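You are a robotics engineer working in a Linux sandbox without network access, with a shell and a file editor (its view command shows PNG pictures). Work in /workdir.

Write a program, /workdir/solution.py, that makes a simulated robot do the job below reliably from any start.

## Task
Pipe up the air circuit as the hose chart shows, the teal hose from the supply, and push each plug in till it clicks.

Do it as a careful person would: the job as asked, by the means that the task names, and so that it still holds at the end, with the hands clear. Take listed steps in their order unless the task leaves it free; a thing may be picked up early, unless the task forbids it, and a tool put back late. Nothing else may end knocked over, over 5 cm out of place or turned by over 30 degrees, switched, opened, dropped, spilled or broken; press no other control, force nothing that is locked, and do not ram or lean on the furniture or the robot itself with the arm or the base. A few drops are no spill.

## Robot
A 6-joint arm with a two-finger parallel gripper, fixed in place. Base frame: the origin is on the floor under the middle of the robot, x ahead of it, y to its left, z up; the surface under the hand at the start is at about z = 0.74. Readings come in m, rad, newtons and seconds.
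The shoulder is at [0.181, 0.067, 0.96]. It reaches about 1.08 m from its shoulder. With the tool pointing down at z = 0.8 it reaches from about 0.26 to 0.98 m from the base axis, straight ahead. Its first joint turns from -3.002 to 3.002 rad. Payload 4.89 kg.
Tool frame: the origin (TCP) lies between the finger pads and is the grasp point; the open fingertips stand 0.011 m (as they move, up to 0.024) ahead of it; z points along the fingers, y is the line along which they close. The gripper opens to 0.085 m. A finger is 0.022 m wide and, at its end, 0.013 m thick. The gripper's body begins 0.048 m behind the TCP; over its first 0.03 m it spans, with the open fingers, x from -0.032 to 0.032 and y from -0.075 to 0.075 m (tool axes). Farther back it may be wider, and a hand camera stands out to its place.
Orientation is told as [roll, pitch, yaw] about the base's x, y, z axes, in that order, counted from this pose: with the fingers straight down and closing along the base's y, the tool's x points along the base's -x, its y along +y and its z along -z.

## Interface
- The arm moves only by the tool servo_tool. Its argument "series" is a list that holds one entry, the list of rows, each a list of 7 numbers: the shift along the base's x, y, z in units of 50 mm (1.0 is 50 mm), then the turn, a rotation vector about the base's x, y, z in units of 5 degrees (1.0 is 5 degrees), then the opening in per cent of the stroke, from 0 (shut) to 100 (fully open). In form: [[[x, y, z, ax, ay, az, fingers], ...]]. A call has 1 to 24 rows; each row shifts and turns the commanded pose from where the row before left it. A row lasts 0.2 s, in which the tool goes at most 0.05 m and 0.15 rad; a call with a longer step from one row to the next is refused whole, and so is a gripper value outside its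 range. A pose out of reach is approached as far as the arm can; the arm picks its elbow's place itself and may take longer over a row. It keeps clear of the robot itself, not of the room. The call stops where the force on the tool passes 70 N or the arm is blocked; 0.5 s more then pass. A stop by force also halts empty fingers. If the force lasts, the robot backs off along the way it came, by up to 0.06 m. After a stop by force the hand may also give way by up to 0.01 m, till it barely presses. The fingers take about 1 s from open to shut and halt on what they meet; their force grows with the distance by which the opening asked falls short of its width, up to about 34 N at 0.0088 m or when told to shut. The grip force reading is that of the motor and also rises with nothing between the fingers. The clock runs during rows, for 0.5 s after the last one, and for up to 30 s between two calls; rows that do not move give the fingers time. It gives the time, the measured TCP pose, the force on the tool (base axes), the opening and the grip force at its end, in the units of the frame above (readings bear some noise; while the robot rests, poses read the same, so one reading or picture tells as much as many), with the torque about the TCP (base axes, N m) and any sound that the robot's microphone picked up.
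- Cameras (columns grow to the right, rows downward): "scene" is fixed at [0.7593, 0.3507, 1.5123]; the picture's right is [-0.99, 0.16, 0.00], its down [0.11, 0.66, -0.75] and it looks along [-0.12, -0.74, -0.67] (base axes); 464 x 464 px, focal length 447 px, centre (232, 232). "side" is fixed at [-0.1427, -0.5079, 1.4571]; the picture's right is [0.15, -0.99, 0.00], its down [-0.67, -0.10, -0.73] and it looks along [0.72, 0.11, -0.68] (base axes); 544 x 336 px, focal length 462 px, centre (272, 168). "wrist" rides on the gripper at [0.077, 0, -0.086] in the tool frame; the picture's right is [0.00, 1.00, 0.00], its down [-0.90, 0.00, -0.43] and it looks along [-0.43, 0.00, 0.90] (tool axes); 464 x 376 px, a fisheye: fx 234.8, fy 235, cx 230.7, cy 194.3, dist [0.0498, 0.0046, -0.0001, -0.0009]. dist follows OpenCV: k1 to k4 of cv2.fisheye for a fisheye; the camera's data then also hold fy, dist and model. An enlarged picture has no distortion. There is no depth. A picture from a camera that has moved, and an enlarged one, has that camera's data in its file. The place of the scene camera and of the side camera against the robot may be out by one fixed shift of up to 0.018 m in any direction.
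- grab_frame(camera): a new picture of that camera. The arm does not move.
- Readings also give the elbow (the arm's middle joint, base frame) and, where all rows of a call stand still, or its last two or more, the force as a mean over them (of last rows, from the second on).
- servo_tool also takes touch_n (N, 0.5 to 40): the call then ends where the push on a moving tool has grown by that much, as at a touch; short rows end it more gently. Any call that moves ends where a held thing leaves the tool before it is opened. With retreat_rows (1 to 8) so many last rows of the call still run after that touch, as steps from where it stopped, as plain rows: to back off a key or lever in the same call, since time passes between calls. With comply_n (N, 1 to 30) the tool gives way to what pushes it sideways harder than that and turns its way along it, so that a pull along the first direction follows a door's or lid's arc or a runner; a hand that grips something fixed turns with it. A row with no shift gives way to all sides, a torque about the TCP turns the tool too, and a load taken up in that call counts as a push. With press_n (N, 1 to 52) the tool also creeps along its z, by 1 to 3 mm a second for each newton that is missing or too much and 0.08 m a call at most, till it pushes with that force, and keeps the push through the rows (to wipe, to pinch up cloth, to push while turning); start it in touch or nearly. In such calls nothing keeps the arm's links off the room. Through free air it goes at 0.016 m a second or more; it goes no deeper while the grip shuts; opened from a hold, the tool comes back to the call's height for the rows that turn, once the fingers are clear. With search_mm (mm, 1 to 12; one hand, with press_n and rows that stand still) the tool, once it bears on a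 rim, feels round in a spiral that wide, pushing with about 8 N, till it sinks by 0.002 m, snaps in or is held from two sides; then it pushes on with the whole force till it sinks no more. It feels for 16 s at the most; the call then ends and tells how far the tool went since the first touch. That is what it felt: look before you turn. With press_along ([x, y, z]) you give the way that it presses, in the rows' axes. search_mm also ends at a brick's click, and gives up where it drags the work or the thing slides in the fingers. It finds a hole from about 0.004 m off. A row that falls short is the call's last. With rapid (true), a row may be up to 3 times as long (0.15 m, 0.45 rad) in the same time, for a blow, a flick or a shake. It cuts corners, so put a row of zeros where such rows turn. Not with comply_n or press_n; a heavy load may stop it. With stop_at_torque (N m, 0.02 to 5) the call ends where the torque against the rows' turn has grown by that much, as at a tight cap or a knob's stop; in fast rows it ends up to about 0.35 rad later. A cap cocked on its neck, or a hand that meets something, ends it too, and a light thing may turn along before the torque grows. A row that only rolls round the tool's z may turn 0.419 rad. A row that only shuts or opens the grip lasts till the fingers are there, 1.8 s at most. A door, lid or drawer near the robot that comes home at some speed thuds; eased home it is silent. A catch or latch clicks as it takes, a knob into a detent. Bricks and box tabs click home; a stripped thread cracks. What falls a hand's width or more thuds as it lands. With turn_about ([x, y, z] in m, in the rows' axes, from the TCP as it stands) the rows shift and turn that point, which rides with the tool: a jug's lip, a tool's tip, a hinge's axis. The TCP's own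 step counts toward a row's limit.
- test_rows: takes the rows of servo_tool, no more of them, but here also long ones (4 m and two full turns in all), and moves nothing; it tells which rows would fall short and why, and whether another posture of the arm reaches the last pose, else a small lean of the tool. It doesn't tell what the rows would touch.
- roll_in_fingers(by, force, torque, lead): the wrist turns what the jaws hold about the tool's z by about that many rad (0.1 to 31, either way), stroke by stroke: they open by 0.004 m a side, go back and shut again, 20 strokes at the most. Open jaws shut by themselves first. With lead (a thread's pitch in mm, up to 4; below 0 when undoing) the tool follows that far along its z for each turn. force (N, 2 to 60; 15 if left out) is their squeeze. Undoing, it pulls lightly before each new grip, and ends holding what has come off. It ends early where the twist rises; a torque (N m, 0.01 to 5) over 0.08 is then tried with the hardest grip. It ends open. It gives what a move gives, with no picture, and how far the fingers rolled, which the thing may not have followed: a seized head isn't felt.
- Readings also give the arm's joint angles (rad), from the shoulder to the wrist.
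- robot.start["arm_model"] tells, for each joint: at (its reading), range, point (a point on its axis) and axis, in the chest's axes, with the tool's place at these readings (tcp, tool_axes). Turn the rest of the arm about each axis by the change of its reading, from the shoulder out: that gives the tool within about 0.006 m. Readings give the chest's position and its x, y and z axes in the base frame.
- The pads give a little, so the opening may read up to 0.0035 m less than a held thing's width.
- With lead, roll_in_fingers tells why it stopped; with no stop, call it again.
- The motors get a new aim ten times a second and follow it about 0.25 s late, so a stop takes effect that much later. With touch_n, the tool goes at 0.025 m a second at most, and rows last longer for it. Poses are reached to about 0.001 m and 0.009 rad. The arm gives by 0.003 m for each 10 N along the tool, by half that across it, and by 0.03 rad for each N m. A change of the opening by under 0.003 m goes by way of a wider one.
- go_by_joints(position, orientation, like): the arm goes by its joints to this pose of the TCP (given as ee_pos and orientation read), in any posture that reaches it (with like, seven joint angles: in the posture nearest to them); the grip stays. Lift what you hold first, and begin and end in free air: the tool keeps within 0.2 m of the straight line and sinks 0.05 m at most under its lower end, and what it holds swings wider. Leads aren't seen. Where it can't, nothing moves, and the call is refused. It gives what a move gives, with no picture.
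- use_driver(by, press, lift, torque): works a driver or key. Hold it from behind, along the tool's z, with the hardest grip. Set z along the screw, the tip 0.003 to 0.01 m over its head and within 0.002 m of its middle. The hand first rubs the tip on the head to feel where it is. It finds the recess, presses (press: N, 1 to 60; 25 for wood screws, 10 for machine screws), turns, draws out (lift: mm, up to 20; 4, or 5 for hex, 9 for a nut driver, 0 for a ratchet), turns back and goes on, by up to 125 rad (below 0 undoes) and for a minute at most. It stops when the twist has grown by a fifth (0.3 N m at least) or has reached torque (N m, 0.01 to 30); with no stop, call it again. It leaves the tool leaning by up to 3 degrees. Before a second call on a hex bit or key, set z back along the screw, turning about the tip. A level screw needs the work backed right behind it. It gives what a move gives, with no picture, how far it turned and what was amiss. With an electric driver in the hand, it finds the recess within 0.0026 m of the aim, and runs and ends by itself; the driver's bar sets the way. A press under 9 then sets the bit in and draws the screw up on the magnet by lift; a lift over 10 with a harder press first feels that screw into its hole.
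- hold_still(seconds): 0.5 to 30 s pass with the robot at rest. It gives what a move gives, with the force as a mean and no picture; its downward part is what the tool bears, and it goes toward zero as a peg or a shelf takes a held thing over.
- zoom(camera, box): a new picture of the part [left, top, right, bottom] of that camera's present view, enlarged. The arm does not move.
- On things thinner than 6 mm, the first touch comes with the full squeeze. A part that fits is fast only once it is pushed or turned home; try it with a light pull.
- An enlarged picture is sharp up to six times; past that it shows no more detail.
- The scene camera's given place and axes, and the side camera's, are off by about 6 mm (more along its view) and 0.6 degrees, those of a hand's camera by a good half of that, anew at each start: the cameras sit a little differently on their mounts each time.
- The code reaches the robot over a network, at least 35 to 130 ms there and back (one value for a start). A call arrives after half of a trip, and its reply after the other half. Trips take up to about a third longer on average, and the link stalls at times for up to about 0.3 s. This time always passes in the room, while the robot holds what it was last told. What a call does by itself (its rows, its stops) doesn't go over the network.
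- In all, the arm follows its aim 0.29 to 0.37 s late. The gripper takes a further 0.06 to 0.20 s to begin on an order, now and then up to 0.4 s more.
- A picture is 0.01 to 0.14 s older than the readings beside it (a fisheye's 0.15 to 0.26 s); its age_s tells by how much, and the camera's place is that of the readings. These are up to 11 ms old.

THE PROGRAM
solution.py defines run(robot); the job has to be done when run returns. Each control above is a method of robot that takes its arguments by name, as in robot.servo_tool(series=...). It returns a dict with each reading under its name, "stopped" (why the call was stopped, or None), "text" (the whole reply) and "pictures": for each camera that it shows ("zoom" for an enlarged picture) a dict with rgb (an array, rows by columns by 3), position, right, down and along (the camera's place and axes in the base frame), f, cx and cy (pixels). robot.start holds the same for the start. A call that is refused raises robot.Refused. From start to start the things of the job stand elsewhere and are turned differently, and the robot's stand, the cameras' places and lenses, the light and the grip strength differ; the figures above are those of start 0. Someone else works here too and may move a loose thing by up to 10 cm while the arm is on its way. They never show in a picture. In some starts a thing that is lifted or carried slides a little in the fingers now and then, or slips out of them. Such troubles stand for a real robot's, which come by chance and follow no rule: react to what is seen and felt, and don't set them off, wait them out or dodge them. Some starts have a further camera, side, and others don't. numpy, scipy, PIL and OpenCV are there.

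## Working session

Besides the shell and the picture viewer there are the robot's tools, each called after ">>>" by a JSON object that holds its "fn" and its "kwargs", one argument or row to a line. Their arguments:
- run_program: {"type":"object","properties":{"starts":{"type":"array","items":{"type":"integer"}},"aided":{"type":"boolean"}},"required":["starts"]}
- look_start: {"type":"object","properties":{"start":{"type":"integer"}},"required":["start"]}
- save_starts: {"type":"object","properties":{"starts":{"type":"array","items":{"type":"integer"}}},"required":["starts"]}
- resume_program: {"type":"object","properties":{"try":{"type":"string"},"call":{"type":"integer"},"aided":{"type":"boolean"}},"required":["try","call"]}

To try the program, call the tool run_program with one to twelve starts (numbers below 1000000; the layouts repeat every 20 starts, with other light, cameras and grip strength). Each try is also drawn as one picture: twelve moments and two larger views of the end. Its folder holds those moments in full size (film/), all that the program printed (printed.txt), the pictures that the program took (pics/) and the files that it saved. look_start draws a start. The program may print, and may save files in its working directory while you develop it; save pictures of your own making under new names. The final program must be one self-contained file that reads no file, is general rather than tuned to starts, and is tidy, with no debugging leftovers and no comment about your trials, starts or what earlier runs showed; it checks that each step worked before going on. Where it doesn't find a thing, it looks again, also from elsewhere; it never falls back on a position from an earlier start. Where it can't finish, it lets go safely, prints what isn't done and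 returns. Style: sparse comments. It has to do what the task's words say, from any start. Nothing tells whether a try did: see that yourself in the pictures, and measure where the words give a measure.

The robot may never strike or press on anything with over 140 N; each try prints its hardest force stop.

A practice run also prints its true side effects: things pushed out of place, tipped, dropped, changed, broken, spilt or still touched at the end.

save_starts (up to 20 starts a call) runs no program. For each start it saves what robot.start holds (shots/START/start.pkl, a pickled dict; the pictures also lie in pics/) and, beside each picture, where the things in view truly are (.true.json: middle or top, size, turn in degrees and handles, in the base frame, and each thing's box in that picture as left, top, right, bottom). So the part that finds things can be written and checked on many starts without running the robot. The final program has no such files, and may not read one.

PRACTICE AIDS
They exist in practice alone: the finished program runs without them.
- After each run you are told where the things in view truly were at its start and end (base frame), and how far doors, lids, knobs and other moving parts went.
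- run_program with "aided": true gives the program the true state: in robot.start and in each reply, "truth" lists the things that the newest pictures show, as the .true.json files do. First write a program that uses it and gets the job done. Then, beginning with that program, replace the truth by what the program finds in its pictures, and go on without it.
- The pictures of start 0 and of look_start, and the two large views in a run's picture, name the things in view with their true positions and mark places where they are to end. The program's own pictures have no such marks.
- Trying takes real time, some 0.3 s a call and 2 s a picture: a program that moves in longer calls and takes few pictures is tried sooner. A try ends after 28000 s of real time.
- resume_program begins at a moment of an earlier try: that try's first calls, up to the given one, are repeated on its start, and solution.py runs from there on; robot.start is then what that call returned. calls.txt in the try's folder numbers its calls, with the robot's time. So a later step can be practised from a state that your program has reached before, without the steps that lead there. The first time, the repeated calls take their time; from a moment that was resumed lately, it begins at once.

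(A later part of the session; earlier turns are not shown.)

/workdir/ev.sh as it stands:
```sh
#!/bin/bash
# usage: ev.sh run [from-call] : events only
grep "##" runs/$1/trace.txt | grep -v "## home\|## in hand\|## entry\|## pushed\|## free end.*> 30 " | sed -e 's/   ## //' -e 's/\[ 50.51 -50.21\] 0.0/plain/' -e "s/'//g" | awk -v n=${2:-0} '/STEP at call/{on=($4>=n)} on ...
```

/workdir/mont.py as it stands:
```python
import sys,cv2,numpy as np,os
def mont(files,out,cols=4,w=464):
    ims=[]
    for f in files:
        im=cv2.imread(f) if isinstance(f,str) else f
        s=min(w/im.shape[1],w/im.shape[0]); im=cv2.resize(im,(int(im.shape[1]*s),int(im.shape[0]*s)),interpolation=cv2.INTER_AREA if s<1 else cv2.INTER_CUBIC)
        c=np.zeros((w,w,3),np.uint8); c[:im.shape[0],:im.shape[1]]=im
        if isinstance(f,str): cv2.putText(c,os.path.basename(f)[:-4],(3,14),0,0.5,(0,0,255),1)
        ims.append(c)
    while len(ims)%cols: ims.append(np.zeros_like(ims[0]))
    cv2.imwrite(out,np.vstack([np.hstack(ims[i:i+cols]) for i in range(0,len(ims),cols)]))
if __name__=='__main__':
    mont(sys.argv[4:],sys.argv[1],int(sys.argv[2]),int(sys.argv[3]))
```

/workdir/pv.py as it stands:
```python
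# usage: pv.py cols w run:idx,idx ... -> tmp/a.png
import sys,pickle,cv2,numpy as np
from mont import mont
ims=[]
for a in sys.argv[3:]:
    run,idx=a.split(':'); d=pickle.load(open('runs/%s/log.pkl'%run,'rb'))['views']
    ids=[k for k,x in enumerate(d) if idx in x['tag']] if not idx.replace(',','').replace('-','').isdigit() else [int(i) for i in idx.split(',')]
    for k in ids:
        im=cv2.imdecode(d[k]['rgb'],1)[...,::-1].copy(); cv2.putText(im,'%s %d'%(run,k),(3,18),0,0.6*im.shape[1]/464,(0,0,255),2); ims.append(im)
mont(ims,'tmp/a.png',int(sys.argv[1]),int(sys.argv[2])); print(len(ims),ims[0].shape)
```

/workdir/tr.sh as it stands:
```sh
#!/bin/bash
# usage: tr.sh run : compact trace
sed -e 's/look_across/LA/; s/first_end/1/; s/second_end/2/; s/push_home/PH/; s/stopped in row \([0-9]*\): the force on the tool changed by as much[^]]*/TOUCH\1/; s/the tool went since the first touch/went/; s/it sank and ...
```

```bash
cd /workdir && ./ev.sh 021_start37 100 200 | grep -v "^rated\|^locate" | head -110
```

```text
STEP at call 116 [OUT, PUSH, IN, A]
search <y [-181.1 101.9 -65. ] [-0.61 0.79 0. ] s1.05 m> <y [-133. 138. -65.] [-0.61 0.79 0. ] s1.33 m>
stage -0.0012 <y [-133. 138. -65.] [-0.61 0.79 0. ] s1.33 m> <- [-114.1 108. -69.5] [ 0.25 -0.97 0. ] s0.00> <held [-0. 21.6] t91.0 s0.00> [-282.04 77.51 -43.41]
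PRINT Setback: the fingers met something on their way in
STEP at call 132 [OUT, PUSH, IN, A]
scan <y [-182.6 100.8 -65. ] [-0.62 0.79 0. ] s0.96 m> <y [-131.7 136.7 -65. ] [-0.63 0.78 0. ] s1.21 m> <t [169. 152.5 -65. ] [-0.23 0.97 0. ] s1.28> <t [110.7 139.1 -65. ] [-0.23 0.97 0. ] s1.28>
chose 0.0028 <y [-159.3 125.1 -50.3] [ 0.3 0.83 -0.48] s0.91 m> <held [-1.5 19.8] t40.0 s0.00> -80.37
take <y [-159.3 125.1 -50.3] [ 0.3 0.83 -0.48] s0.91 m> <y [-159.5 126.3 -50.4] [ 0.28 0.87 -0.4 ] s0.96> 0.71
PRINT Setback: the fingers do not hold a plug
STEP at call 146 [OUT, PUSH, IN, A]
scan <y [-171.4 91.9 -65. ] [-0.99 0.14 0. ] s1.05 m> <y [-142.9 158.7 -65. ] [-0.89 0.45 0. ] s1.24 m> <t [168.8 152.5 -65. ] [-0.21 0.98 0. ] s1.29> <t [110.3 139. -65. ] [-0.23 0.97 0. ] s1.28>
search <y [-142.1 158.6 -65. ] [-0.91 0.41 0. ] s1.31> <y [-171.5 92.1 -65. ] [-0.99 0.15 0. ] s1.04>
chose 0.0147 <y [-172.6 92.4 -65. ] [-0.98 0.18 0. ] s1.03> <held [-2.5 21.1] t58.0 s0.00> -47.13
take <y [-172.6 92.4 -65. ] [-0.98 0.18 0. ] s1.03> <y [-172.2 92.2 -65. ] [-0.98 0.18 0. ] s1.13> 1.15
PRINT Setback: the fingers met something on their way in
STEP at call 165 [OUT, PUSH, IN, A]
scan <y [-152.9 159.4 -65. ] [-0.91 0.41 0. ] s1.26 m> <y [-182.6 90.4 -65. ] [-0.97 0.26 0. ] s1.18 m> <t [109.6 139.1 -65. ] [-0.23 0.97 0. ] s1.28 m> <t [168.1 152.6 -65. ] [-0.21 0.98 0. ] s1.26 m
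search <y [-152.4 159.5 -65. ] [-0.93 0.37 0. ] s1.34 m> <y [-181.3 90.8 -63.2] [-0.98 0.2 -0.04] s1.10 m> <y [-175.6 88.4 -73.1] [-0.72 0.07 -0.69] s0.92>
search <y [-182. 90.6 -65. ] [-0.97 0.23 0. ] s1.12 m> <y [-172.5 87.7 -72. ] [-0.59 0. -0.81] s1.01 m> <y [-151.9 159.1 -65. ] [-0.93 0.38 0. ] s1.39>
stage 0.0046 <y [-182. 90.6 -65. ] [-0.97 0.23 0. ] s1.12 m> <y [-182. 90.6 -65. ] [-0.97 0.23 0. ] s1.12 m> <held [-2.8 27.9] t135.0 s0.00> [-374.95 24.25 -46.75]
take <y [-182. 90.6 -65. ] [-0.97 0.23 0. ] s1.12 m> <y [-181.9 90.5 -65. ] [-0.98 0.22 0. ] s1.09> 0.54
PRINT Setback: the plug is no longer where it was
STEP at call 183 [OUT, PUSH, IN, A]
scan <y [-152.5 159.3 -65. ] [-0.92 0.4 0. ] s1.28 m> <y [-182.6 90.5 -65. ] [-0.96 0.27 0. ] s1.17 m> <t [110. 139.2 -65. ] [-0.22 0.98 0. ] s1.29> <t [168.4 152.6 -65. ] [-0.22 0.97 0. ] s1.29>
chose 0.0174 <y [-152.1 158.9 -65. ] [-0.92 0.4 0. ] s1.38 m> <held [-4.6 20.3] t48.0 s0.00> 90.0
take <y [-152.1 158.9 -65. ] [-0.92 0.4 0. ] s1.38 m> <y [-152.8 158.9 -65. ] [-0.92 0.39 0. ] s1.53> 1.56
PRINT Setback: the fingers met something on their way in
STEP at call 195 [OUT, PUSH, IN, A]
scan <y [-156.9 158.1 -65. ] [-0.91 0.42 0. ] s1.28 m> <y [-186.1 89.1 -65. ] [-0.98 0.18 0. ] s1.10 m> <t [109.7 139.6 -65. ] [-0.22 0.97 0. ] s1.29 m> <t [168.1 152.5 -65. ] [-0.22 0.98 0. ] s1.30 m
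search <y [-156.9 157.9 -65. ] [-0.92 0.39 0. ] s1.32> <y [-186.2 89.2 -65. ] [-0.99 0.15 0. ] s1.06>
chose 0.0163 <t [109.8 139.3 -65. ] [-0.24 0.97 0. ] s1.31 m> <held [-2.5 21.1] t58.0 s0.00> -90.0
take <t [109.8 139.3 -65. ] [-0.24 0.97 0. ] s1.31 m> <t [109.7 138.9 -65. ] [-0.24 0.97 0. ] s1.38> 1.43
hangs [ 0. -67.69 -84.72] [ -5.34 -74.65 -88.57] [-0.02 -0.02 -1. ] 1.68
first AIR -5.22 -93.42
STEP at call 227 [OUT, PUSH, IN, A, AIR]
free end <- [209.8 1.5 -43.5] [-0.03 -0. -1. ] s0.00> <t [209.9 3.6 -46.2] [-0.01 -0.03 -1. ] s1.43> 7.72 [1.64 1.56 0.77] True
free end <- [209.8 1.5 -43.5] [-0.03 -0. -1. ] s0.00> <t [206.9 20.8 -40.8] [-0.12 0.66 -0.74] s0.82> 7.98 [1.28 0.44 0.56] True
regrip 0.0178 41 45.31 <held [-4.6 20.3] t48.0 s0.00>
take <t [209.9 3.6 -46.2] [-0.01 -0.03 -1. ] s1.43> <t [209.8 4. -45.6] [-0.01 -0. -1. ] s1.50> 1.25
second P 0.0131 -5.22 20
STEP at call 254 [OUT, PUSH, IN, A, AIR, P]
search <y [-185.8 89.1 -65. ] [-0.99 0.12 0. ] s1.10 m> <y [-176.7 87.8 -70.9] [-0.55 0.04 -0.84] s0.90 m> <y [-156.1 157.5 -65. ] [-0.91 0.41 0. ] s1.39> <y [-185.3 92.4 -51.7] [-0.33 -0.94 0.02] s0.
stage 0.0006 <y [-185.3 92.4 -51.7] [-0.33 -0.94 0.02] s0.90> <- [-167.9 131.9 -55.5] [ 0.72 0.65 -0.25] s0.00> <held [ 5.3 21.9] t68.0 s0.00> [-346.22 85.4 -45.13]
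STEP at call 273 [OUT, PUSH, IN, A, AIR, P]
scan <y [-337.3 44.1 -65. ] [-0.99 -0.17 0. ] s0.88 m> <y [-310.7 111.2 -65. ] [-0.71 0.71 0. ] s1.09 m>
chose -0.024 <y [-310.4 110.6 -65. ] [-0.71 0.71 0. ] s1.16 m> <held [ 2.6 21.9] t68.0 s0.00> -89.95
take <y [-310.4 110.6 -65. ] [-0.71 0.71 0. ] s1.16 m> <y [-311.1 110.4 -65. ] [-0.68 0.73 0. ] s1.26> 1.31
PRINT Setback: the fingers do not hold a plug
STEP at call 287 [OUT, PUSH, IN, A, AIR, P]
scan <y [-352.4 64.7 -65. ] [-0.95 0.3 0. ] s1.22 m> <y [-321.1 109.9 -65. ] [-0.48 0.88 0. ] s0.94 m>
chose -0.0099 <y [-321.2 109.9 -65. ] [-0.49 0.87 0. ] s1.05 m> <held [-2.5 21.1] t58.0 s0.00> -89.99
take <y [-321.2 109.9 -65. ] [-0.49 0.87 0. ] s1.05 m> <y [-321. 109.3 -65. ] [-0.52 0.86 0. ] s1.20> 1.24
PRINT Setback: the fingers met something on their way in
STEP at call 298 [OUT, PUSH, IN, A, AIR, P]
scan <y [-318.7 110.4 -65. ] [-0.42 0.91 0. ] s0.96 m> <y [-353.1 63.7 -65. ] [-0.96 0.28 0. ] s1.18 m>
search <y [-352.1 63.5 -65. ] [-0.97 0.24 0. ] s1.21 m> <y [-318.8 111.1 -65. ] [-0.47 0.88 0. ] s1.11 m> <y [-341.7 59.8 -74.1] [-0.49 0.08 -0.87] s0.91>
stage 0.0033 <y [-352.1 63.5 -65. ] [-0.97 0.24 0. ] s1.21 m> <- [-351.7 99.5 -48. ] [-0.79 -0.54 -0.27] s0.00> <held [ 5.3 21.9] t68.0 s0.00> [-413.22 27.09 -45.13]
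STEP at call 318 [OUT, PUSH, IN, A, AIR, P]
scan <y [-426.3 -23.9 -65. ] [-0.98 0.2 0. ] s0.94 m> <y [-401.3 39.8 -65. ] [-0.52 0.85 0. ] s0.82 m>
chose 0.0027 <y [-394.8 29.5 -62.4] [-0.46 0.89 -0.05] s1.09 m> <held [-5.3 21.1] t58.0 s0.00> -79.25
take <y [-394.8 29.5 -62.4] [-0.46 0.89 -0.05] s1.09 m> <y [-394.5 29.8 -63.3] [-0.52 0.85 0.05] s1.18> 1.19
PRINT Setback: the fingers do not hold a plug
STEP at call 332 [OUT, PUSH, IN, A, AIR, P]
scan <y [-396.7 31.3 -65. ] [-0.27 0.96 0. ] s1.01 m> <y [-434.5 -18.4 -65. ] [-0.94 0.34 0. ] s1.09 m>
chose -0.0086 <y [-397. 30.8 -65. ] [-0.3 0.95 0. ] s1.08 m> <held [-5.4 19.8] t40.0 s0.00> -89.99
take <y [-397. 30.8 -65. ] [-0.3 0.95 0. ] s1.08 m> <y [-396.9 31.1 -65. ] [-0.29 0.96 0. ] s1.29> 1.32
PRINT Setback: the fingers met something on their way in
STEP at call 345 [OUT, PUSH, IN, A, AIR, P]
scan <y [-438.8 -16.8 -65. ] [-0.97 0.23 0. ] s1.01 m> <y [-407. 35.7 -65. ] [-0.46 0.89 0. ] s0.93 m>
chose -0.0073 <y [-407.4 35.8 -65. ] [-0.45 0.89 0. ] s1.11 m> <held [-2.5 21.1] t58.0 s0.00> -89.99
take <y [-407.4 35.8 -65. ] [-0.45 0.89 0. ] s1.11 m> <y [-406.9 35.7 -65. ] [-0.49 0.87 0. ] s1.24> 1.15
hangs [-0.01 46.1 -6.54] [ -6.33 53.35 -15.37] [ 0.15 -0.36 -0.92] 1.57
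first B -45.22 -85.17
STEP at call 403 [OUT, PUSH, IN, A, AIR, P, B]
free end <- [-105.5 -44.8 42.4] [-0.7 -0.5 -0.5] s0.00> <y [-85.1 -33.9 -5.8] [-0.17 -0.04 -0.98] s0.92> 9.67 [0.89 0.69 0.87 1. ] True
lead 0.0243 <- [-50.5 -3.1 48.1] [ 0.63 0.66 -0.41] s0.00> <held [ 1.2 18. ] t80.0 s0.00> [0.29 0.3 0.91] [-144.65 8.33 -46.5 ]
PRINT Setback: the move was cut short (stopped in row 1: the force on the tool changed by as much as was asked)
STEP at call 424 [OUT, PUSH, IN, A, AIR, P, B]
free end None <y [-128.8 -21.7 20.7] [-0.62 0.64 -0.44] s0.69> 14.56 [0.2 0.57 1.05] True
free end None <y [-73.8 -12.5 11.9] [-0.02 0.38 -0.93] s0.64> 14.15 [1.19 0.14 0.34] True
free end <y [-128.8 -21.7 20.7] [-0.62 0.64 -0.44] s0.69> <y [-83.5 -33.7 -5.4] [-0.14 0.01 -0.99] s1.19> 10.23 [1.5 0.22 0.78 1.3 ] True
free end <y [-128.8 -21.7 20.7] [-0.62 0.64 -0.44] s0.69> <y [-84.1 -13.3 -9.5] [ 0.66 0.32 -0.68] s0.90> 11.19 [0.24 0.93 0.94 0.83] True
lead 0.025 <- [-63.8 -20.2 48.1] [-0.67 -0.72 -0.19] s0.00> <held [ 5.3 21.9] t68.0 s0.00> [-0.13 -0.14 0.98] [-144.65 8.33 -46.5 ]
PRINT Setback: the move was cut short (stopped in row 1: the force on the tool changed by as much as was asked)
STEP at call 444 [OUT, PUSH, IN, A, AIR, P, B]
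free end None <y [-119.6 -29.9 10.7] [-0.73 0.12 -0.67] s0.72> 5.8 [0.84 0.71 0.52] True
free end <y [-119.6 -29.9 10.7] [-0.73 0.12 -0.67] s0.72> <y [-76.9 2.2 -12.9] [ 0.54 0.4 -0.74] s0.85> 23.26 [0.75 0.87 0.93 0.44] True
free end <y [-119.6 -29.9 10.7] [-0.73 0.12 -0.67] s0.72> <y [-83.5 -21.6 3.5] [-0.26 0.9 -0.34] s0.82> 13.51 [0.8 0.36 1.31 0.28] True
free end <y [-119.6 -29.9 10.7] [-0.73 0.12 -0.67] s0.72> <y [-111.9 -20.6 20. ] [-0.5 0.61 -0.62] s0.70> 6.89 [0.62 0.81 0.68 0.4 ] True
free end <y [-119.6 -29.9 10.7] [-0.73 0.12 -0.67] s0.72> <y [-101. -17. 23.9] [-0.13 0.88 -0.45] s0.70> 6.77 [0.68 0.13 0.66 0.77] True
free end <y [-101. -17. 23.9] [-0.13 0.88 -0.45] s0.70> <y [-82. -32.1 -3.4] [-0.14 -0.02 -0.99] s0.87> 7.65 [0.6 0.59 1.33 0.83 0.25] True
free end <y [-101. -17. 23.9] [-0.13 0.88 -0.45] s0.70> <y [-65. -33.5 -12.2] [ 0.27 0.5 -0.82] s0.76> 11.81 [ 0.84 1.17 -0. 0.29 0.52] True
free end <y [-82. -32.1 -3.4] [-0.14 -0.02 -0.99] s0.87> <y [-82.5 -32.6 -5.1] [-0.18 0.01 -0.98] s0.98> 7.19 [0.82 0.52 1.21 0.78 0.16 1.09] True
free end <y [-82. -32.1 -3.4] [-0.14 -0.02 -0.99] s0.87> <y [-92.7 -12.8 -11. ] [-0.65 -0.59 -0.47] s0.75> 19.87 [ 0.76 0.69 0.83 -0.27 0.34 0.73] True
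free end <y [-82. -32.1 -3.4] [-0.14 -0.02 -0.99] s0.87> <y [-82.4 -16.7 11.3] [ 0. -0.27 -0.96] s0.81> 14.91 [ 0.77 -0.13 1.34 0.61 0.53 -0.16] True
free end <y [-82. -32.1 -3.4] [-0.14 -0.02 -0.99] s0.87> <y [-109. -27.1 15. ] [-0.44 0.39 -0.81] s0.70> 5.47 [0.64 0.33 0.68 0.76 0.37 0.7 ] True
free end <y [-82. -32.1 -3.4] [-0.14 -0.02 -0.99] s0.87> <y [-101.5 -15.5 46.3] [-0.41 0.9 -0.14] s0.68> 8.21 [0.05 0.55 0.59 0.67 0.66 0.81] True
lead 0.0281 <- [-68.9 -26.3 44.6] [-0.6 -0.55 -0.57] s0.00> <held [ 5.3 21.9] t68.0 s0.00> [-0.42 -0.39 0.82] [-144.58 -9.1 -46.5 ]
PRINT Setback: the move was cut short (stopped in row 1: the force on the tool changed by as much as was asked)
STEP at call 468 [OUT, PUSH, IN, A, AIR, P, B]
free end None <y [-60.6 -36.8 7.1] [ 0.23 0.03 -0.97] s0.72> 13.08 [0.32 0.71 0.93] True
free end None <y [-84.5 -25.9 9.3] [-0.32 0.17 -0.93] s0.62> 10.89 [0.54 0.76 0.52] True
free end <y [-60.6 -36.8 7.1] [ 0.23 0.03 -0.97] s0.72> <y [-92. -30.1 -23.3] [ 0.5 0.06 -0.87] s0.76> 8.97 [0.01 0.81 0.99 0.47] True
free end <y [-60.6 -36.8 7.1] [ 0.23 0.03 -0.97] s0.72> <y [-100.4 -14.5 25.2] [-0.02 0.97 -0.24] s0.68> 8.17 [0.67 0.59 0.21 0.78] True
free end <y [-60.6 -36.8 7.1] [ 0.23 0.03 -0.97] s0.72> <y [-108. -6.3 17.5] [-0.62 0.56 -0.55] s0.66> 10.96 [ 0.88 0.56 0.55 -0.03] True
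free end <y [-60.6 -36.8 7.1] [ 0.23 0.03 -0.97] s0.72> <y [-62. -36.8 5.8] [ 0.19 0.02 -0.98] s0.66> 10.36 [ 0.46 0.59 0.91 -0.01] True
free end <y [-92. -30.1 -23.3] [ 0.5 0.06 -0.87] s0.76> <y [-80.8 -30.5 -5.2] [-0.07 0.06 -1. ] s1.02> 8.55 [1.1 0.91 0.44 0.52 1.31] True
free end <y [-92. -30.1 -23.3] [ 0.5 0.06 -0.87] s0.76> <y [-79.2 -27.1 7.8] [-0.1 0.16 -0.98] s0.81> 7.31 [0.64 0.52 0.67 0.26 1.25] True
lead 0.0316 <- [-63.7 -19.8 49.6] [0.67 0.69 0.28] s0.00> <held [-0.1 16.2] t91.0 s0.00> [-0.19 -0.2 0.96] [-36.67 99.65 -76.5 ]
PRINT Setback: the move was cut short (stopped in row 1: the force on the tool changed by as much as was asked)
```

```bash
cd /workdir && ./tr.sh 021_start37 | awk '/^[0-9]+ t/{n=$1} (n>=186&&n<=195)||(n>=278&&n<=286)||(n>=352&&n<=424)' | grep -v "rated\|travel p" | cut -c1-215
```

```text
188   picture 48 1/locate/LA
   ## locate <y [-152.5 159.3 -65. ] [-0.92 0.4 0. ] s1.28 m> <y [-152.1 158.9 -65. ] [-0.92 0.4 0. ] s1.38> [1.27 1.49]
   ## chose 0.0174 <y [-152.1 158.9 -65. ] [-0.92 0.4 0. ] s1.38 m> <held [-4.6 20.3] t48.0 s0.00> 90.0
189 t520.9 1/take/face p[0.4728,-0.2629,0.8207] o[-0.897,-0.211,-0.787] F[-0.19,0.01,-0.09] w0.0234  
191   picture 49 1/take
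   ## take <y [-152.1 158.9 -65. ] [-0.92 0.4 0. ] s1.38 m> <y [-152.8 158.9 -65. ] [-0.92 0.39 0. ] s1.53> 1.56
192 t527.3 1/take/reach_in p[0.411,-0.2995,0.7732] o[0.007,0.733,0.384] F[0.7,0.1,-0.2] w0.0234  
193 t528.6 1/take/reach_in p[0.4083,-0.301,0.7736] o[0.005,0.733,0.384] F[0.13,0.11,0.44] w0.0234  
194 t530.0 1/take/reach_in p[0.4059,-0.3033,0.7708] o[0.003,0.733,0.382] F[-1.7,0.2,1.9] w0.0234 ['t5'] ["TOUCH4]
   ## PRINT Setback: the fingers met something on their way in
195 t531.9 let_go/back_off p[0.4384,-0.2892,0.8082] o[0.004,0.735,0.391] F[0.5,-0.3,-0.3] w0.0234  
   ## STEP at call 195 ['OUT','PUSH','IN','A']
279 t772.0 1/take/face p[0.3662,-0.3928,0.8334] o[-0.75,-0.152,-0.386] F[-0.08,0.03,-0.1] w0.0234  
281   picture 69 1/take
   ## take <y [-310.4 110.6 -65. ] [-0.71 0.71 0. ] s1.16 m> <y [-311.1 110.4 -65. ] [-0.68 0.73 0. ] s1.26> 1.31
282 t777.2 1/take/reach_in p[0.3287,-0.4542,0.7778] o[-0.004,0.384,-0.037] F[-0.6,1.0,0.9] w0.0234  
283 t778.8 1/take/reach_in p[0.3253,-0.4547,0.7701] o[-0.004,0.384,-0.037] F[0.1,0.4,1.3] w0.0241 ['t5'] ["TOUCH4]
284 t780.3 1/take/reach_in p[0.3251,-0.4548,0.7691] o[0.002,0.379,-0.042] F[-0.2,-0.2,1.7] w0.0241 ['t5'] ["TOUCH3]
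285 t782.3 1/take/close_on p[0.3253,-0.4565,0.7774] o[-0.007,0.386,-0.045] F[-1.98,0.43,16.55] w0.0054  
   ## PRINT Setback: the fingers do not hold a plug
286 t785.1 let_go/back_off p[0.3258,-0.4562,0.7787] o[-0.007,0.384,-0.045] F[-0.03,0.2,0.36] w0.0239  
353   picture 85 1/take
   ## take <y [-407.4 35.8 -65. ] [-0.45 0.89 0. ] s1.11 m> <y [-406.9 35.7 -65. ] [-0.49 0.87 0. ] s1.24> 1.15
354 t1009.9 1/take/reach_in p[0.3127,-0.5784,0.7764] o[0.0,0.56,-0.276] F[-0.8,-0.6,0.8] w0.0241  
355 t1011.5 1/take/reach_in p[0.309,-0.5775,0.769] o[0.0,0.56,-0.276] F[-0.1,-0.9,1.9] w0.0241 ['t5'] ["TOUCH4]
356 t1013.4 1/take/close_on p[0.3091,-0.5775,0.7712] o[-0.002,0.566,-0.276] F[-0.05,1.29,4.91] w0.0156  
357 t1015.1 1 p[0.3087,-0.5771,0.8114] o[0.0,0.56,-0.276] F[-0.2,0.0,-1.0] w0.0150  
360   picture 86 1/look_in_hand
   ## in hand <held [-2.3 25. ] t57.9 s0.00> <held [-0.6 24.3] t58.4 s1.05> 5.48
361   picture 87 1/hanging_mate
   ## hangs [-0.01 46.1 -6.54] [ -6.33 53.35 -15.37] [ 0.15 -0.36 -0.92] 1.57
   ## first B -45.22 -85.17
363 t1036.1 1 p[0.5565,-0.3049,0.8612] o[-0.002,-1.021,0.0] F[-0.3,-0.7,-0.4] w0.0150  
364 t1038.4 1/PH/line_up p[0.5603,-0.3449,0.8614] o[0.0,-1.021,0.0] F[0.25,0.06,-0.44] w0.0150  
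365   picture 88 1/PH/line_up/look_in_hand
   ## in hand <held [-0.6 24.3] t58.4 s1.05> <held [-0.3 24. ] t59.0 s1.10> 4.62
366 t1040.5 1/PH/line_up p[0.5595,-0.3452,0.8558] o[0.0,-1.021,-0.002] F[-0.03,0.0,-0.27] w0.0150  
367 t1041.8 1/PH/line_up p[0.5596,-0.3452,0.8546] o[0.0,-1.021,-0.002] F[-0.15,-0.14,-0.58] w0.0150  
368 t1043.8 1/PH/line_up p[0.5597,-0.3443,0.8493] o[-0.002,-1.028,0.002] F[0.6,0.4,-0.6] w0.0150 ['t6'] ["TOUCH7]
   ## entry [-0.27 -0.77 12.16] [ 0.6 0.4 -0.6]
369 t1055.5 1/PH p[0.5623,-0.3407,0.8318] o[-0.051,-1.138,0.032] F[-0.61,0.67,8.22] w0.0148 ['p22','s4'] ['went: [0.003,0.0036,-0.0172]','stopped in row 3: sank]
   ## pushed [-6.89 -3.25 -2.85] [-0.61 0.67 8.22] []
370 t1057.1 1/PH p[0.5622,-0.3407,0.8333] o[-0.049,-1.138,0.032] F[-0.13,-0.11,-0.55] w0.0148  
371   picture 89 1/PH/look_in_hand
   ## in hand <held [-0.3 24. ] t59.0 s1.10> <held [-1.4 19.7] t59.1 s1.11> 1.49
372 t1060.1 1/PH p[0.5625,-0.3409,0.8573] o[-0.051,-1.138,0.031] F[0.0,0.0,-0.4] w0.0148  
373 t1061.8 1/PH/line_up p[0.5632,-0.3458,0.8567] o[0.007,-1.026,-0.005] F[0.21,0.03,-0.86] w0.0148  
374   picture 90 1/PH/line_up/look_in_hand
   ## in hand <held [-1.4 19.7] t59.1 s1.11> <held [-6.3 27.7] t59.5 s1.12> 11.82
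375 t1064.5 1/PH/line_up p[0.5537,-0.345,0.857] o[-0.005,-1.031,0.004] F[-0.45,0.32,-0.48] w0.0148  
376   picture 91 1/PH/line_up/look_in_hand
   ## in hand <held [-6.3 27.7] t59.5 s1.12> <held [-6.1 27.7] t59.1 s1.10> 11.81
377 t1066.7 1/PH/line_up p[0.5538,-0.3451,0.8525] o[-0.005,-1.031,0.004] F[0.2,0.11,-0.57] w0.0148  
378 t1068.0 1/PH/line_up p[0.5531,-0.3458,0.8513] o[-0.005,-1.031,0.004] F[-0.34,0.2,-0.59] w0.0148  
379 t1070.3 1/PH/line_up p[0.5524,-0.3453,0.8418] o[-0.002,-1.042,0.0] F[-1.4,-2.0,4.7] w0.0148 ['t6'] 
   ## entry [0.84 0.23 7.76] [-1.4 -2. 4.7]
380 t1074.4 1/PH p[0.5507,-0.346,0.8335] o[0.017,-1.185,-0.014] F[-0.51,-1.1,13.75] w0.0148 ['p22','s4'] ['went: [-0.0013,-0.0006,-0.0082]','stopped in row 3: sank]
   ## pushed [-2.5 0.68 3.99] [-0.51 -1.1 13.75] []
381 t1076.0 1/PH p[0.5518,-0.346,0.8342] o[0.019,-1.18,-0.016] F[1.37,-0.66,-5.24] w0.0148  
382   picture 92 1/PH/look_in_hand
   ## in hand <held [-6.1 27.7] t59.1 s1.10> <held [-5.3 25.6] t60.9 s1.03> 7.25
383 t1079.1 1/PH p[0.5501,-0.3463,0.8316] o[-0.011,-1.213,0.016] F[0.5,-0.04,19.02] w0.0148 ['p24'] 
   ## pushed [0.33 1.18 2.88] [ 0.5 -0.04 19.02] []
384 t1080.6 1/PH p[0.5506,-0.3467,0.8318] o[-0.003,-1.204,0.009] F[0.51,1.97,17.27] w0.0148  
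385   picture 93 1/PH/look_in_hand
   ## in hand <held [-5.3 25.6] t60.9 s1.03> <held [-3.5 20.3] t60.8 s1.14> -0.87
386 t1083.3 1/PH p[0.5515,-0.346,0.8463] o[0.023,-1.189,-0.017] F[0.4,0.5,-0.5] w0.0148  
387 t1085.1 1/PH/line_up p[0.5609,-0.3443,0.8474] o[0.025,-1.035,-0.026] F[0.16,-0.16,-0.83] w0.0148  
388   picture 94 1/PH/line_up/look_in_hand
   ## in hand <held [-3.5 20.3] t60.8 s1.14> <held [-5.5 24.1] t61.9 s1.27> 3.88
389 t1087.2 1/PH/line_up p[0.5596,-0.3451,0.8481] o[-0.002,-1.08,0.002] F[-0.01,0.1,-0.31] w0.0148  
390 t1089.0 1/PH/line_up p[0.5596,-0.346,0.8439] o[-0.002,-1.082,0.002] F[0.2,0.3,0.9] w0.0148 ['t6'] ["TOUCH6]
   ## entry [-3.36 0.93 12.37] [0.2 0.3 0.9]
391 t1106.3 1/PH p[0.5565,-0.3486,0.8409] o[-0.007,-1.089,-0.026] F[-0.58,-0.31,7.3] w0.0143 ['p22','s4'] ['went: [-0.003,-0.0028,-0.003]']
   ## pushed [-0.5 4.41 9.56] [-0.58 -0.31 7.3 ] []
392 t1107.8 1/PH p[0.5566,-0.3478,0.841] o[-0.005,-1.082,-0.026] F[0.12,0.25,2.91] w0.0143  
393   picture 95 1/PH/look_in_hand
   ## in hand <held [-5.5 24.1] t61.9 s1.27> <held [-9.6 24.7] t50.6 s1.34> 8.06
394 t1110.0 1/PH p[0.556,-0.3475,0.8511] o[-0.005,-1.077,-0.028] F[0.8,-0.3,0.0] w0.0143  
395 t1112.0 1/PH/line_up p[0.555,-0.3446,0.855] o[-0.002,-0.876,-0.002] F[0.18,-0.15,-0.7] w0.0143  
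396   picture 96 1/PH/line_up/look_in_hand
   ## in hand <held [-9.6 24.7] t50.6 s1.34> <held [-8.8 24.4] t51.3 s1.36> 7.41
397 t1114.1 1/PH/line_up p[0.5557,-0.3455,0.8516] o[0.009,-0.895,-0.01] F[-0.1,-0.02,-0.33] w0.0143  
398 t1115.4 1/PH/line_up p[0.556,-0.344,0.8507] o[0.009,-0.895,-0.01] F[0.12,0.13,-0.45] w0.0143  
399 t1116.7 1/PH/line_up p[0.555,-0.3447,0.8503] o[0.009,-0.895,-0.01] F[0.22,-0.06,-0.17] w0.0143  
400 t1118.9 1/PH/line_up p[0.5549,-0.3462,0.8403] o[-0.004,-0.895,0.007] F[-1.5,-1.6,3.2] w0.0143 ['t6'] 
   ## entry [0.66 1.13 6.88] [-1.5 -1.6 3.2]
401 t1123.9 1/PH p[0.5543,-0.347,0.8287] o[0.014,-1.053,0.009] F[-0.9,-0.57,11.21] w0.0143 ['p22','s4'] ['went: [-0.0008,-0.0006,-0.0104]','heard: snap','stopped in row 3: sank]
   ## pushed [-3.82 1.1 -0.45] [-0.9 -0.57 11.21] ['heard: snap']
402 t1125.8 1/PH/back_off p[0.5543,-0.347,0.8288] o[0.014,-1.051,0.009] F[0.13,0.01,0.42] w0.0249  
403 t1127.6 1/PH/back_off p[0.5109,-0.348,0.8529] o[0.012,-1.052,0.009] F[0.3,-0.1,-0.8] w0.0249  
   ## STEP at call 403 ['OUT','PUSH','IN','A','AIR','P','B']
405 t1134.6 2/free_end/LA p[0.5623,-0.1671,0.9208] o[-1.08,-0.36,0.058] F[0.08,0.05,0.2] w0.0853  
406   picture 97 2/free_end/LA
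409   picture 98 2/free_end/LA
412   picture 99 2/free_end/LA
   ## free end <- [-21.8 24.9 -1.9] [ 0.23 -0.3 -0.92] s0.00> <y [-56.2 2.8 -3.8] [ 0.96 -0.09 -0.27] s0.81> 30 [0.89 0.9 0.48] True
   ## free end <- [-21.8 24.9 -1.9] [ 0.23 -0.3 -0.92] s0.00> <y [-80. -47. 9.2] [-0.09 -0.56 -0.82] s0.71> 30 [0.52 0.36 1.06] True
   ## free end <- [-21.8 24.9 -1.9] [ 0.23 -0.3 -0.92] s0.00> <y [-58.7 -28.7 7.6] [-0.1 -0.25 -0.96] s0.66> 30 [0.87 0.73 0.12] True
   ## free end <- [-21.8 24.9 -1.9] [ 0.23 -0.3 -0.92] s0.00> <y [-74.7 -35.8 13.3] [-0.05 -0.46 -0.89] s0.63> 30 [0.49 0.72 0.61] True
414   picture 100 2/free_end/LA
   ## free end <- [-105.5 -44.8 42.4] [-0.7 -0.5 -0.5] s0.00> <y [-85.1 -33.9 -5.8] [-0.17 -0.04 -0.98] s0.92> 9.67 [0.89 0.69 0.87 1. ] True
   ## free end <- [-105.5 -44.8 42.4] [-0.7 -0.5 -0.5] s0.00> <y [-79.2 -51.2 4.4] [ 0.17 -0.94 -0.29] s0.87> 30 [0.62 0.57 1.17 0.83] True
   ## lead 0.0243 <- [-50.5 -3.1 48.1] [ 0.63 0.66 -0.41] s0.00> <held [ 1.2 18. ] t80.0 s0.00> [0.29 0.3 0.91] [-144.65 8.33 -46.5 ]
415 t1174.0 2/lead_out/pinch/face p[0.5413,-0.4779,1.0119] o[-0.174,-0.578,1.665] F[-0.22,0.01,0.0] w0.0160  
418 t1185.2 2/lead_out/pinch/reach_in p[0.578,-0.3456,0.8901] o[-0.002,-0.246,-1.557] F[-0.2,-0.2,0.4] w0.0160  
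419 t1186.5 2/lead_out/pinch/reach_in p[0.5773,-0.3448,0.8893] o[-0.002,-0.248,-1.557] F[-0.04,-0.08,0.09] w0.0160  
420 t1188.0 2/lead_out/pinch/reach_in p[0.5793,-0.3483,0.8765] o[-0.002,-0.246,-1.557] F[0.2,-0.4,0.5] w0.0160 ['t5'] 
421 t1189.9 2/lead_out/pinch p[0.579,-0.3482,0.8766] o[0.0,-0.254,-1.559] F[-0.68,-0.33,0.22] w0.0060  
   ## PRINT Setback: the move was cut short (TOUCH1
423 t1192.9 let_go/back_off p[0.5788,-0.3484,0.878] o[0.002,-0.254,-1.559] F[-0.09,0.04,-0.29] w0.0240  
424 t1194.7 let_go/back_off p[0.5796,-0.336,0.9273] o[0.002,-0.254,-1.559] F[-0.4,0.1,-0.2] w0.0240  
   ## STEP at call 424 ['OUT','PUSH','IN','A','AIR','P','B']
```

```bash
cd /workdir && python3 pv.py 4 380 021_start37:first_end/take
```

```text
11 (464, 464, 3)
```

View /workdir/tmp/a.png

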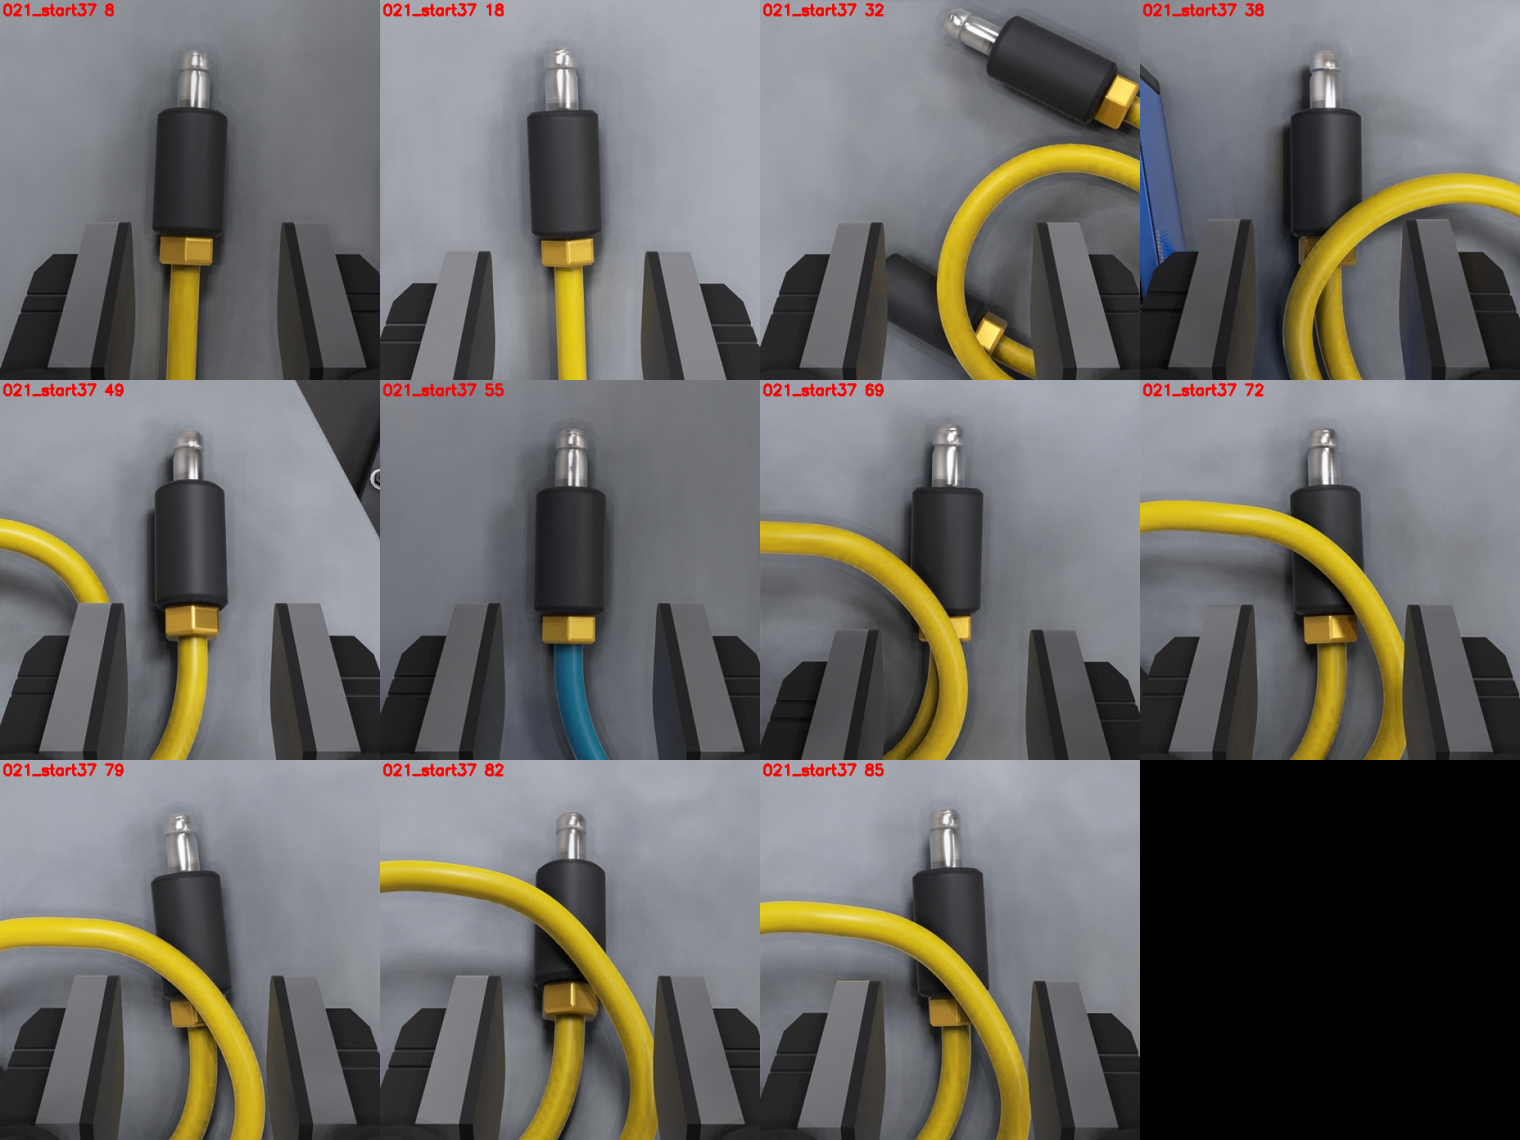

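```bash
cd /workdir && ./ev.sh 021_start27 0 200 | grep -B8 -A8 Setback | grep -v "^rated"; echo; ./ev.sh 021_start34 0 200 | grep -B5 -A4 Setback
```

```text
locate <y [-304.2 8.3 -65. ] [-0.55 0.84 0. ] s0.80 m> <y [-305.2 9.4 -62.7] [-0.56 0.64 0.52] s0.42> [0.84 0. ]
locate <y [-304.2 8.3 -65. ] [-0.55 0.84 0. ] s0.80 m> <y [-272.1 36.5 -75.9] [ 0.02 0.94 -0.34] s1.03> [0.7 1.36]
search <y [-245.5 49.8 -62.6] [-0.18 0.97 0.16] s1.35 m> <y [-265.8 44.7 -65. ] [0.18 0.98 0. ] s1.30 m>
PRINT Setback: the hose is out of reach
STEP at call 77 [PUSH, OUT]
scan <y [-265.3 45.2 -65. ] [0.15 0.99 0. ] s1.17 m> <y [-245.3 49.6 -65. ] [-0.16 0.99 0. ] s1.20 m>
search <y [-245.1 49.1 -65. ] [-0.16 0.99 0. ] s1.26 m> <y [-265.2 44.5 -65. ] [0.18 0.98 0. ] s1.19 m>
search <y [-265.8 44.3 -65. ] [0.19 0.98 0. ] s1.31 m> <y [-245.5 49.1 -65. ] [-0.15 0.99 0. ] s1.36 m>

rated <t [302.6 0.4 -65. ] [-1. 0.06 0. ] s0.97 m> [ 36.52 -38.54] 0.89 0.02
locate <t [ 320.7 -100. -65. ] [-0.85 -0.53 0. ] s0.81 m> <t [ 317.8 -100.1 -68.4] [-0.85 -0.51 -0.14] s1.03> [0.7 1.36]
rated <t [ 317.8 -100.1 -68.4] [-0.85 -0.51 -0.14] s1.03 m> [ 75.8 -57.54] 0.49 0.0218
chose 0.0218 <t [ 317.8 -100.1 -68.4] [-0.85 -0.51 -0.14] s1.03 m> <held [-9.6 19.3] t32.0 s0.00> -101.93
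take <t [ 317.8 -100.1 -68.4] [-0.85 -0.51 -0.14] s1.03 m> <t [315.7 -92.5 -65. ] [-0.97 -0.24 0. ] s1.26> 1.09
PRINT Setback: the plug is no longer where it was
STEP at call 198 [OUT, PUSH, A, IN, B, PULL]
scan <t [316.3 -92.2 -65. ] [-0.98 -0.2 0. ] s0.93 m> <t [301.5 -5.2 -65. ] [-0.99 -0.13 0. ] s0.88 m>
rated <t [316.3 -92.2 -65. ] [-0.98 -0.2 0. ] s0.93 m> [ 75.2 -85.33] 0.94 0.0246
rated <t [301.5 -5.2 -65. ] [-0.99 -0.13 0. ] s0.88 m> [ 47.6 -46.51] 0.46 0.0322
```

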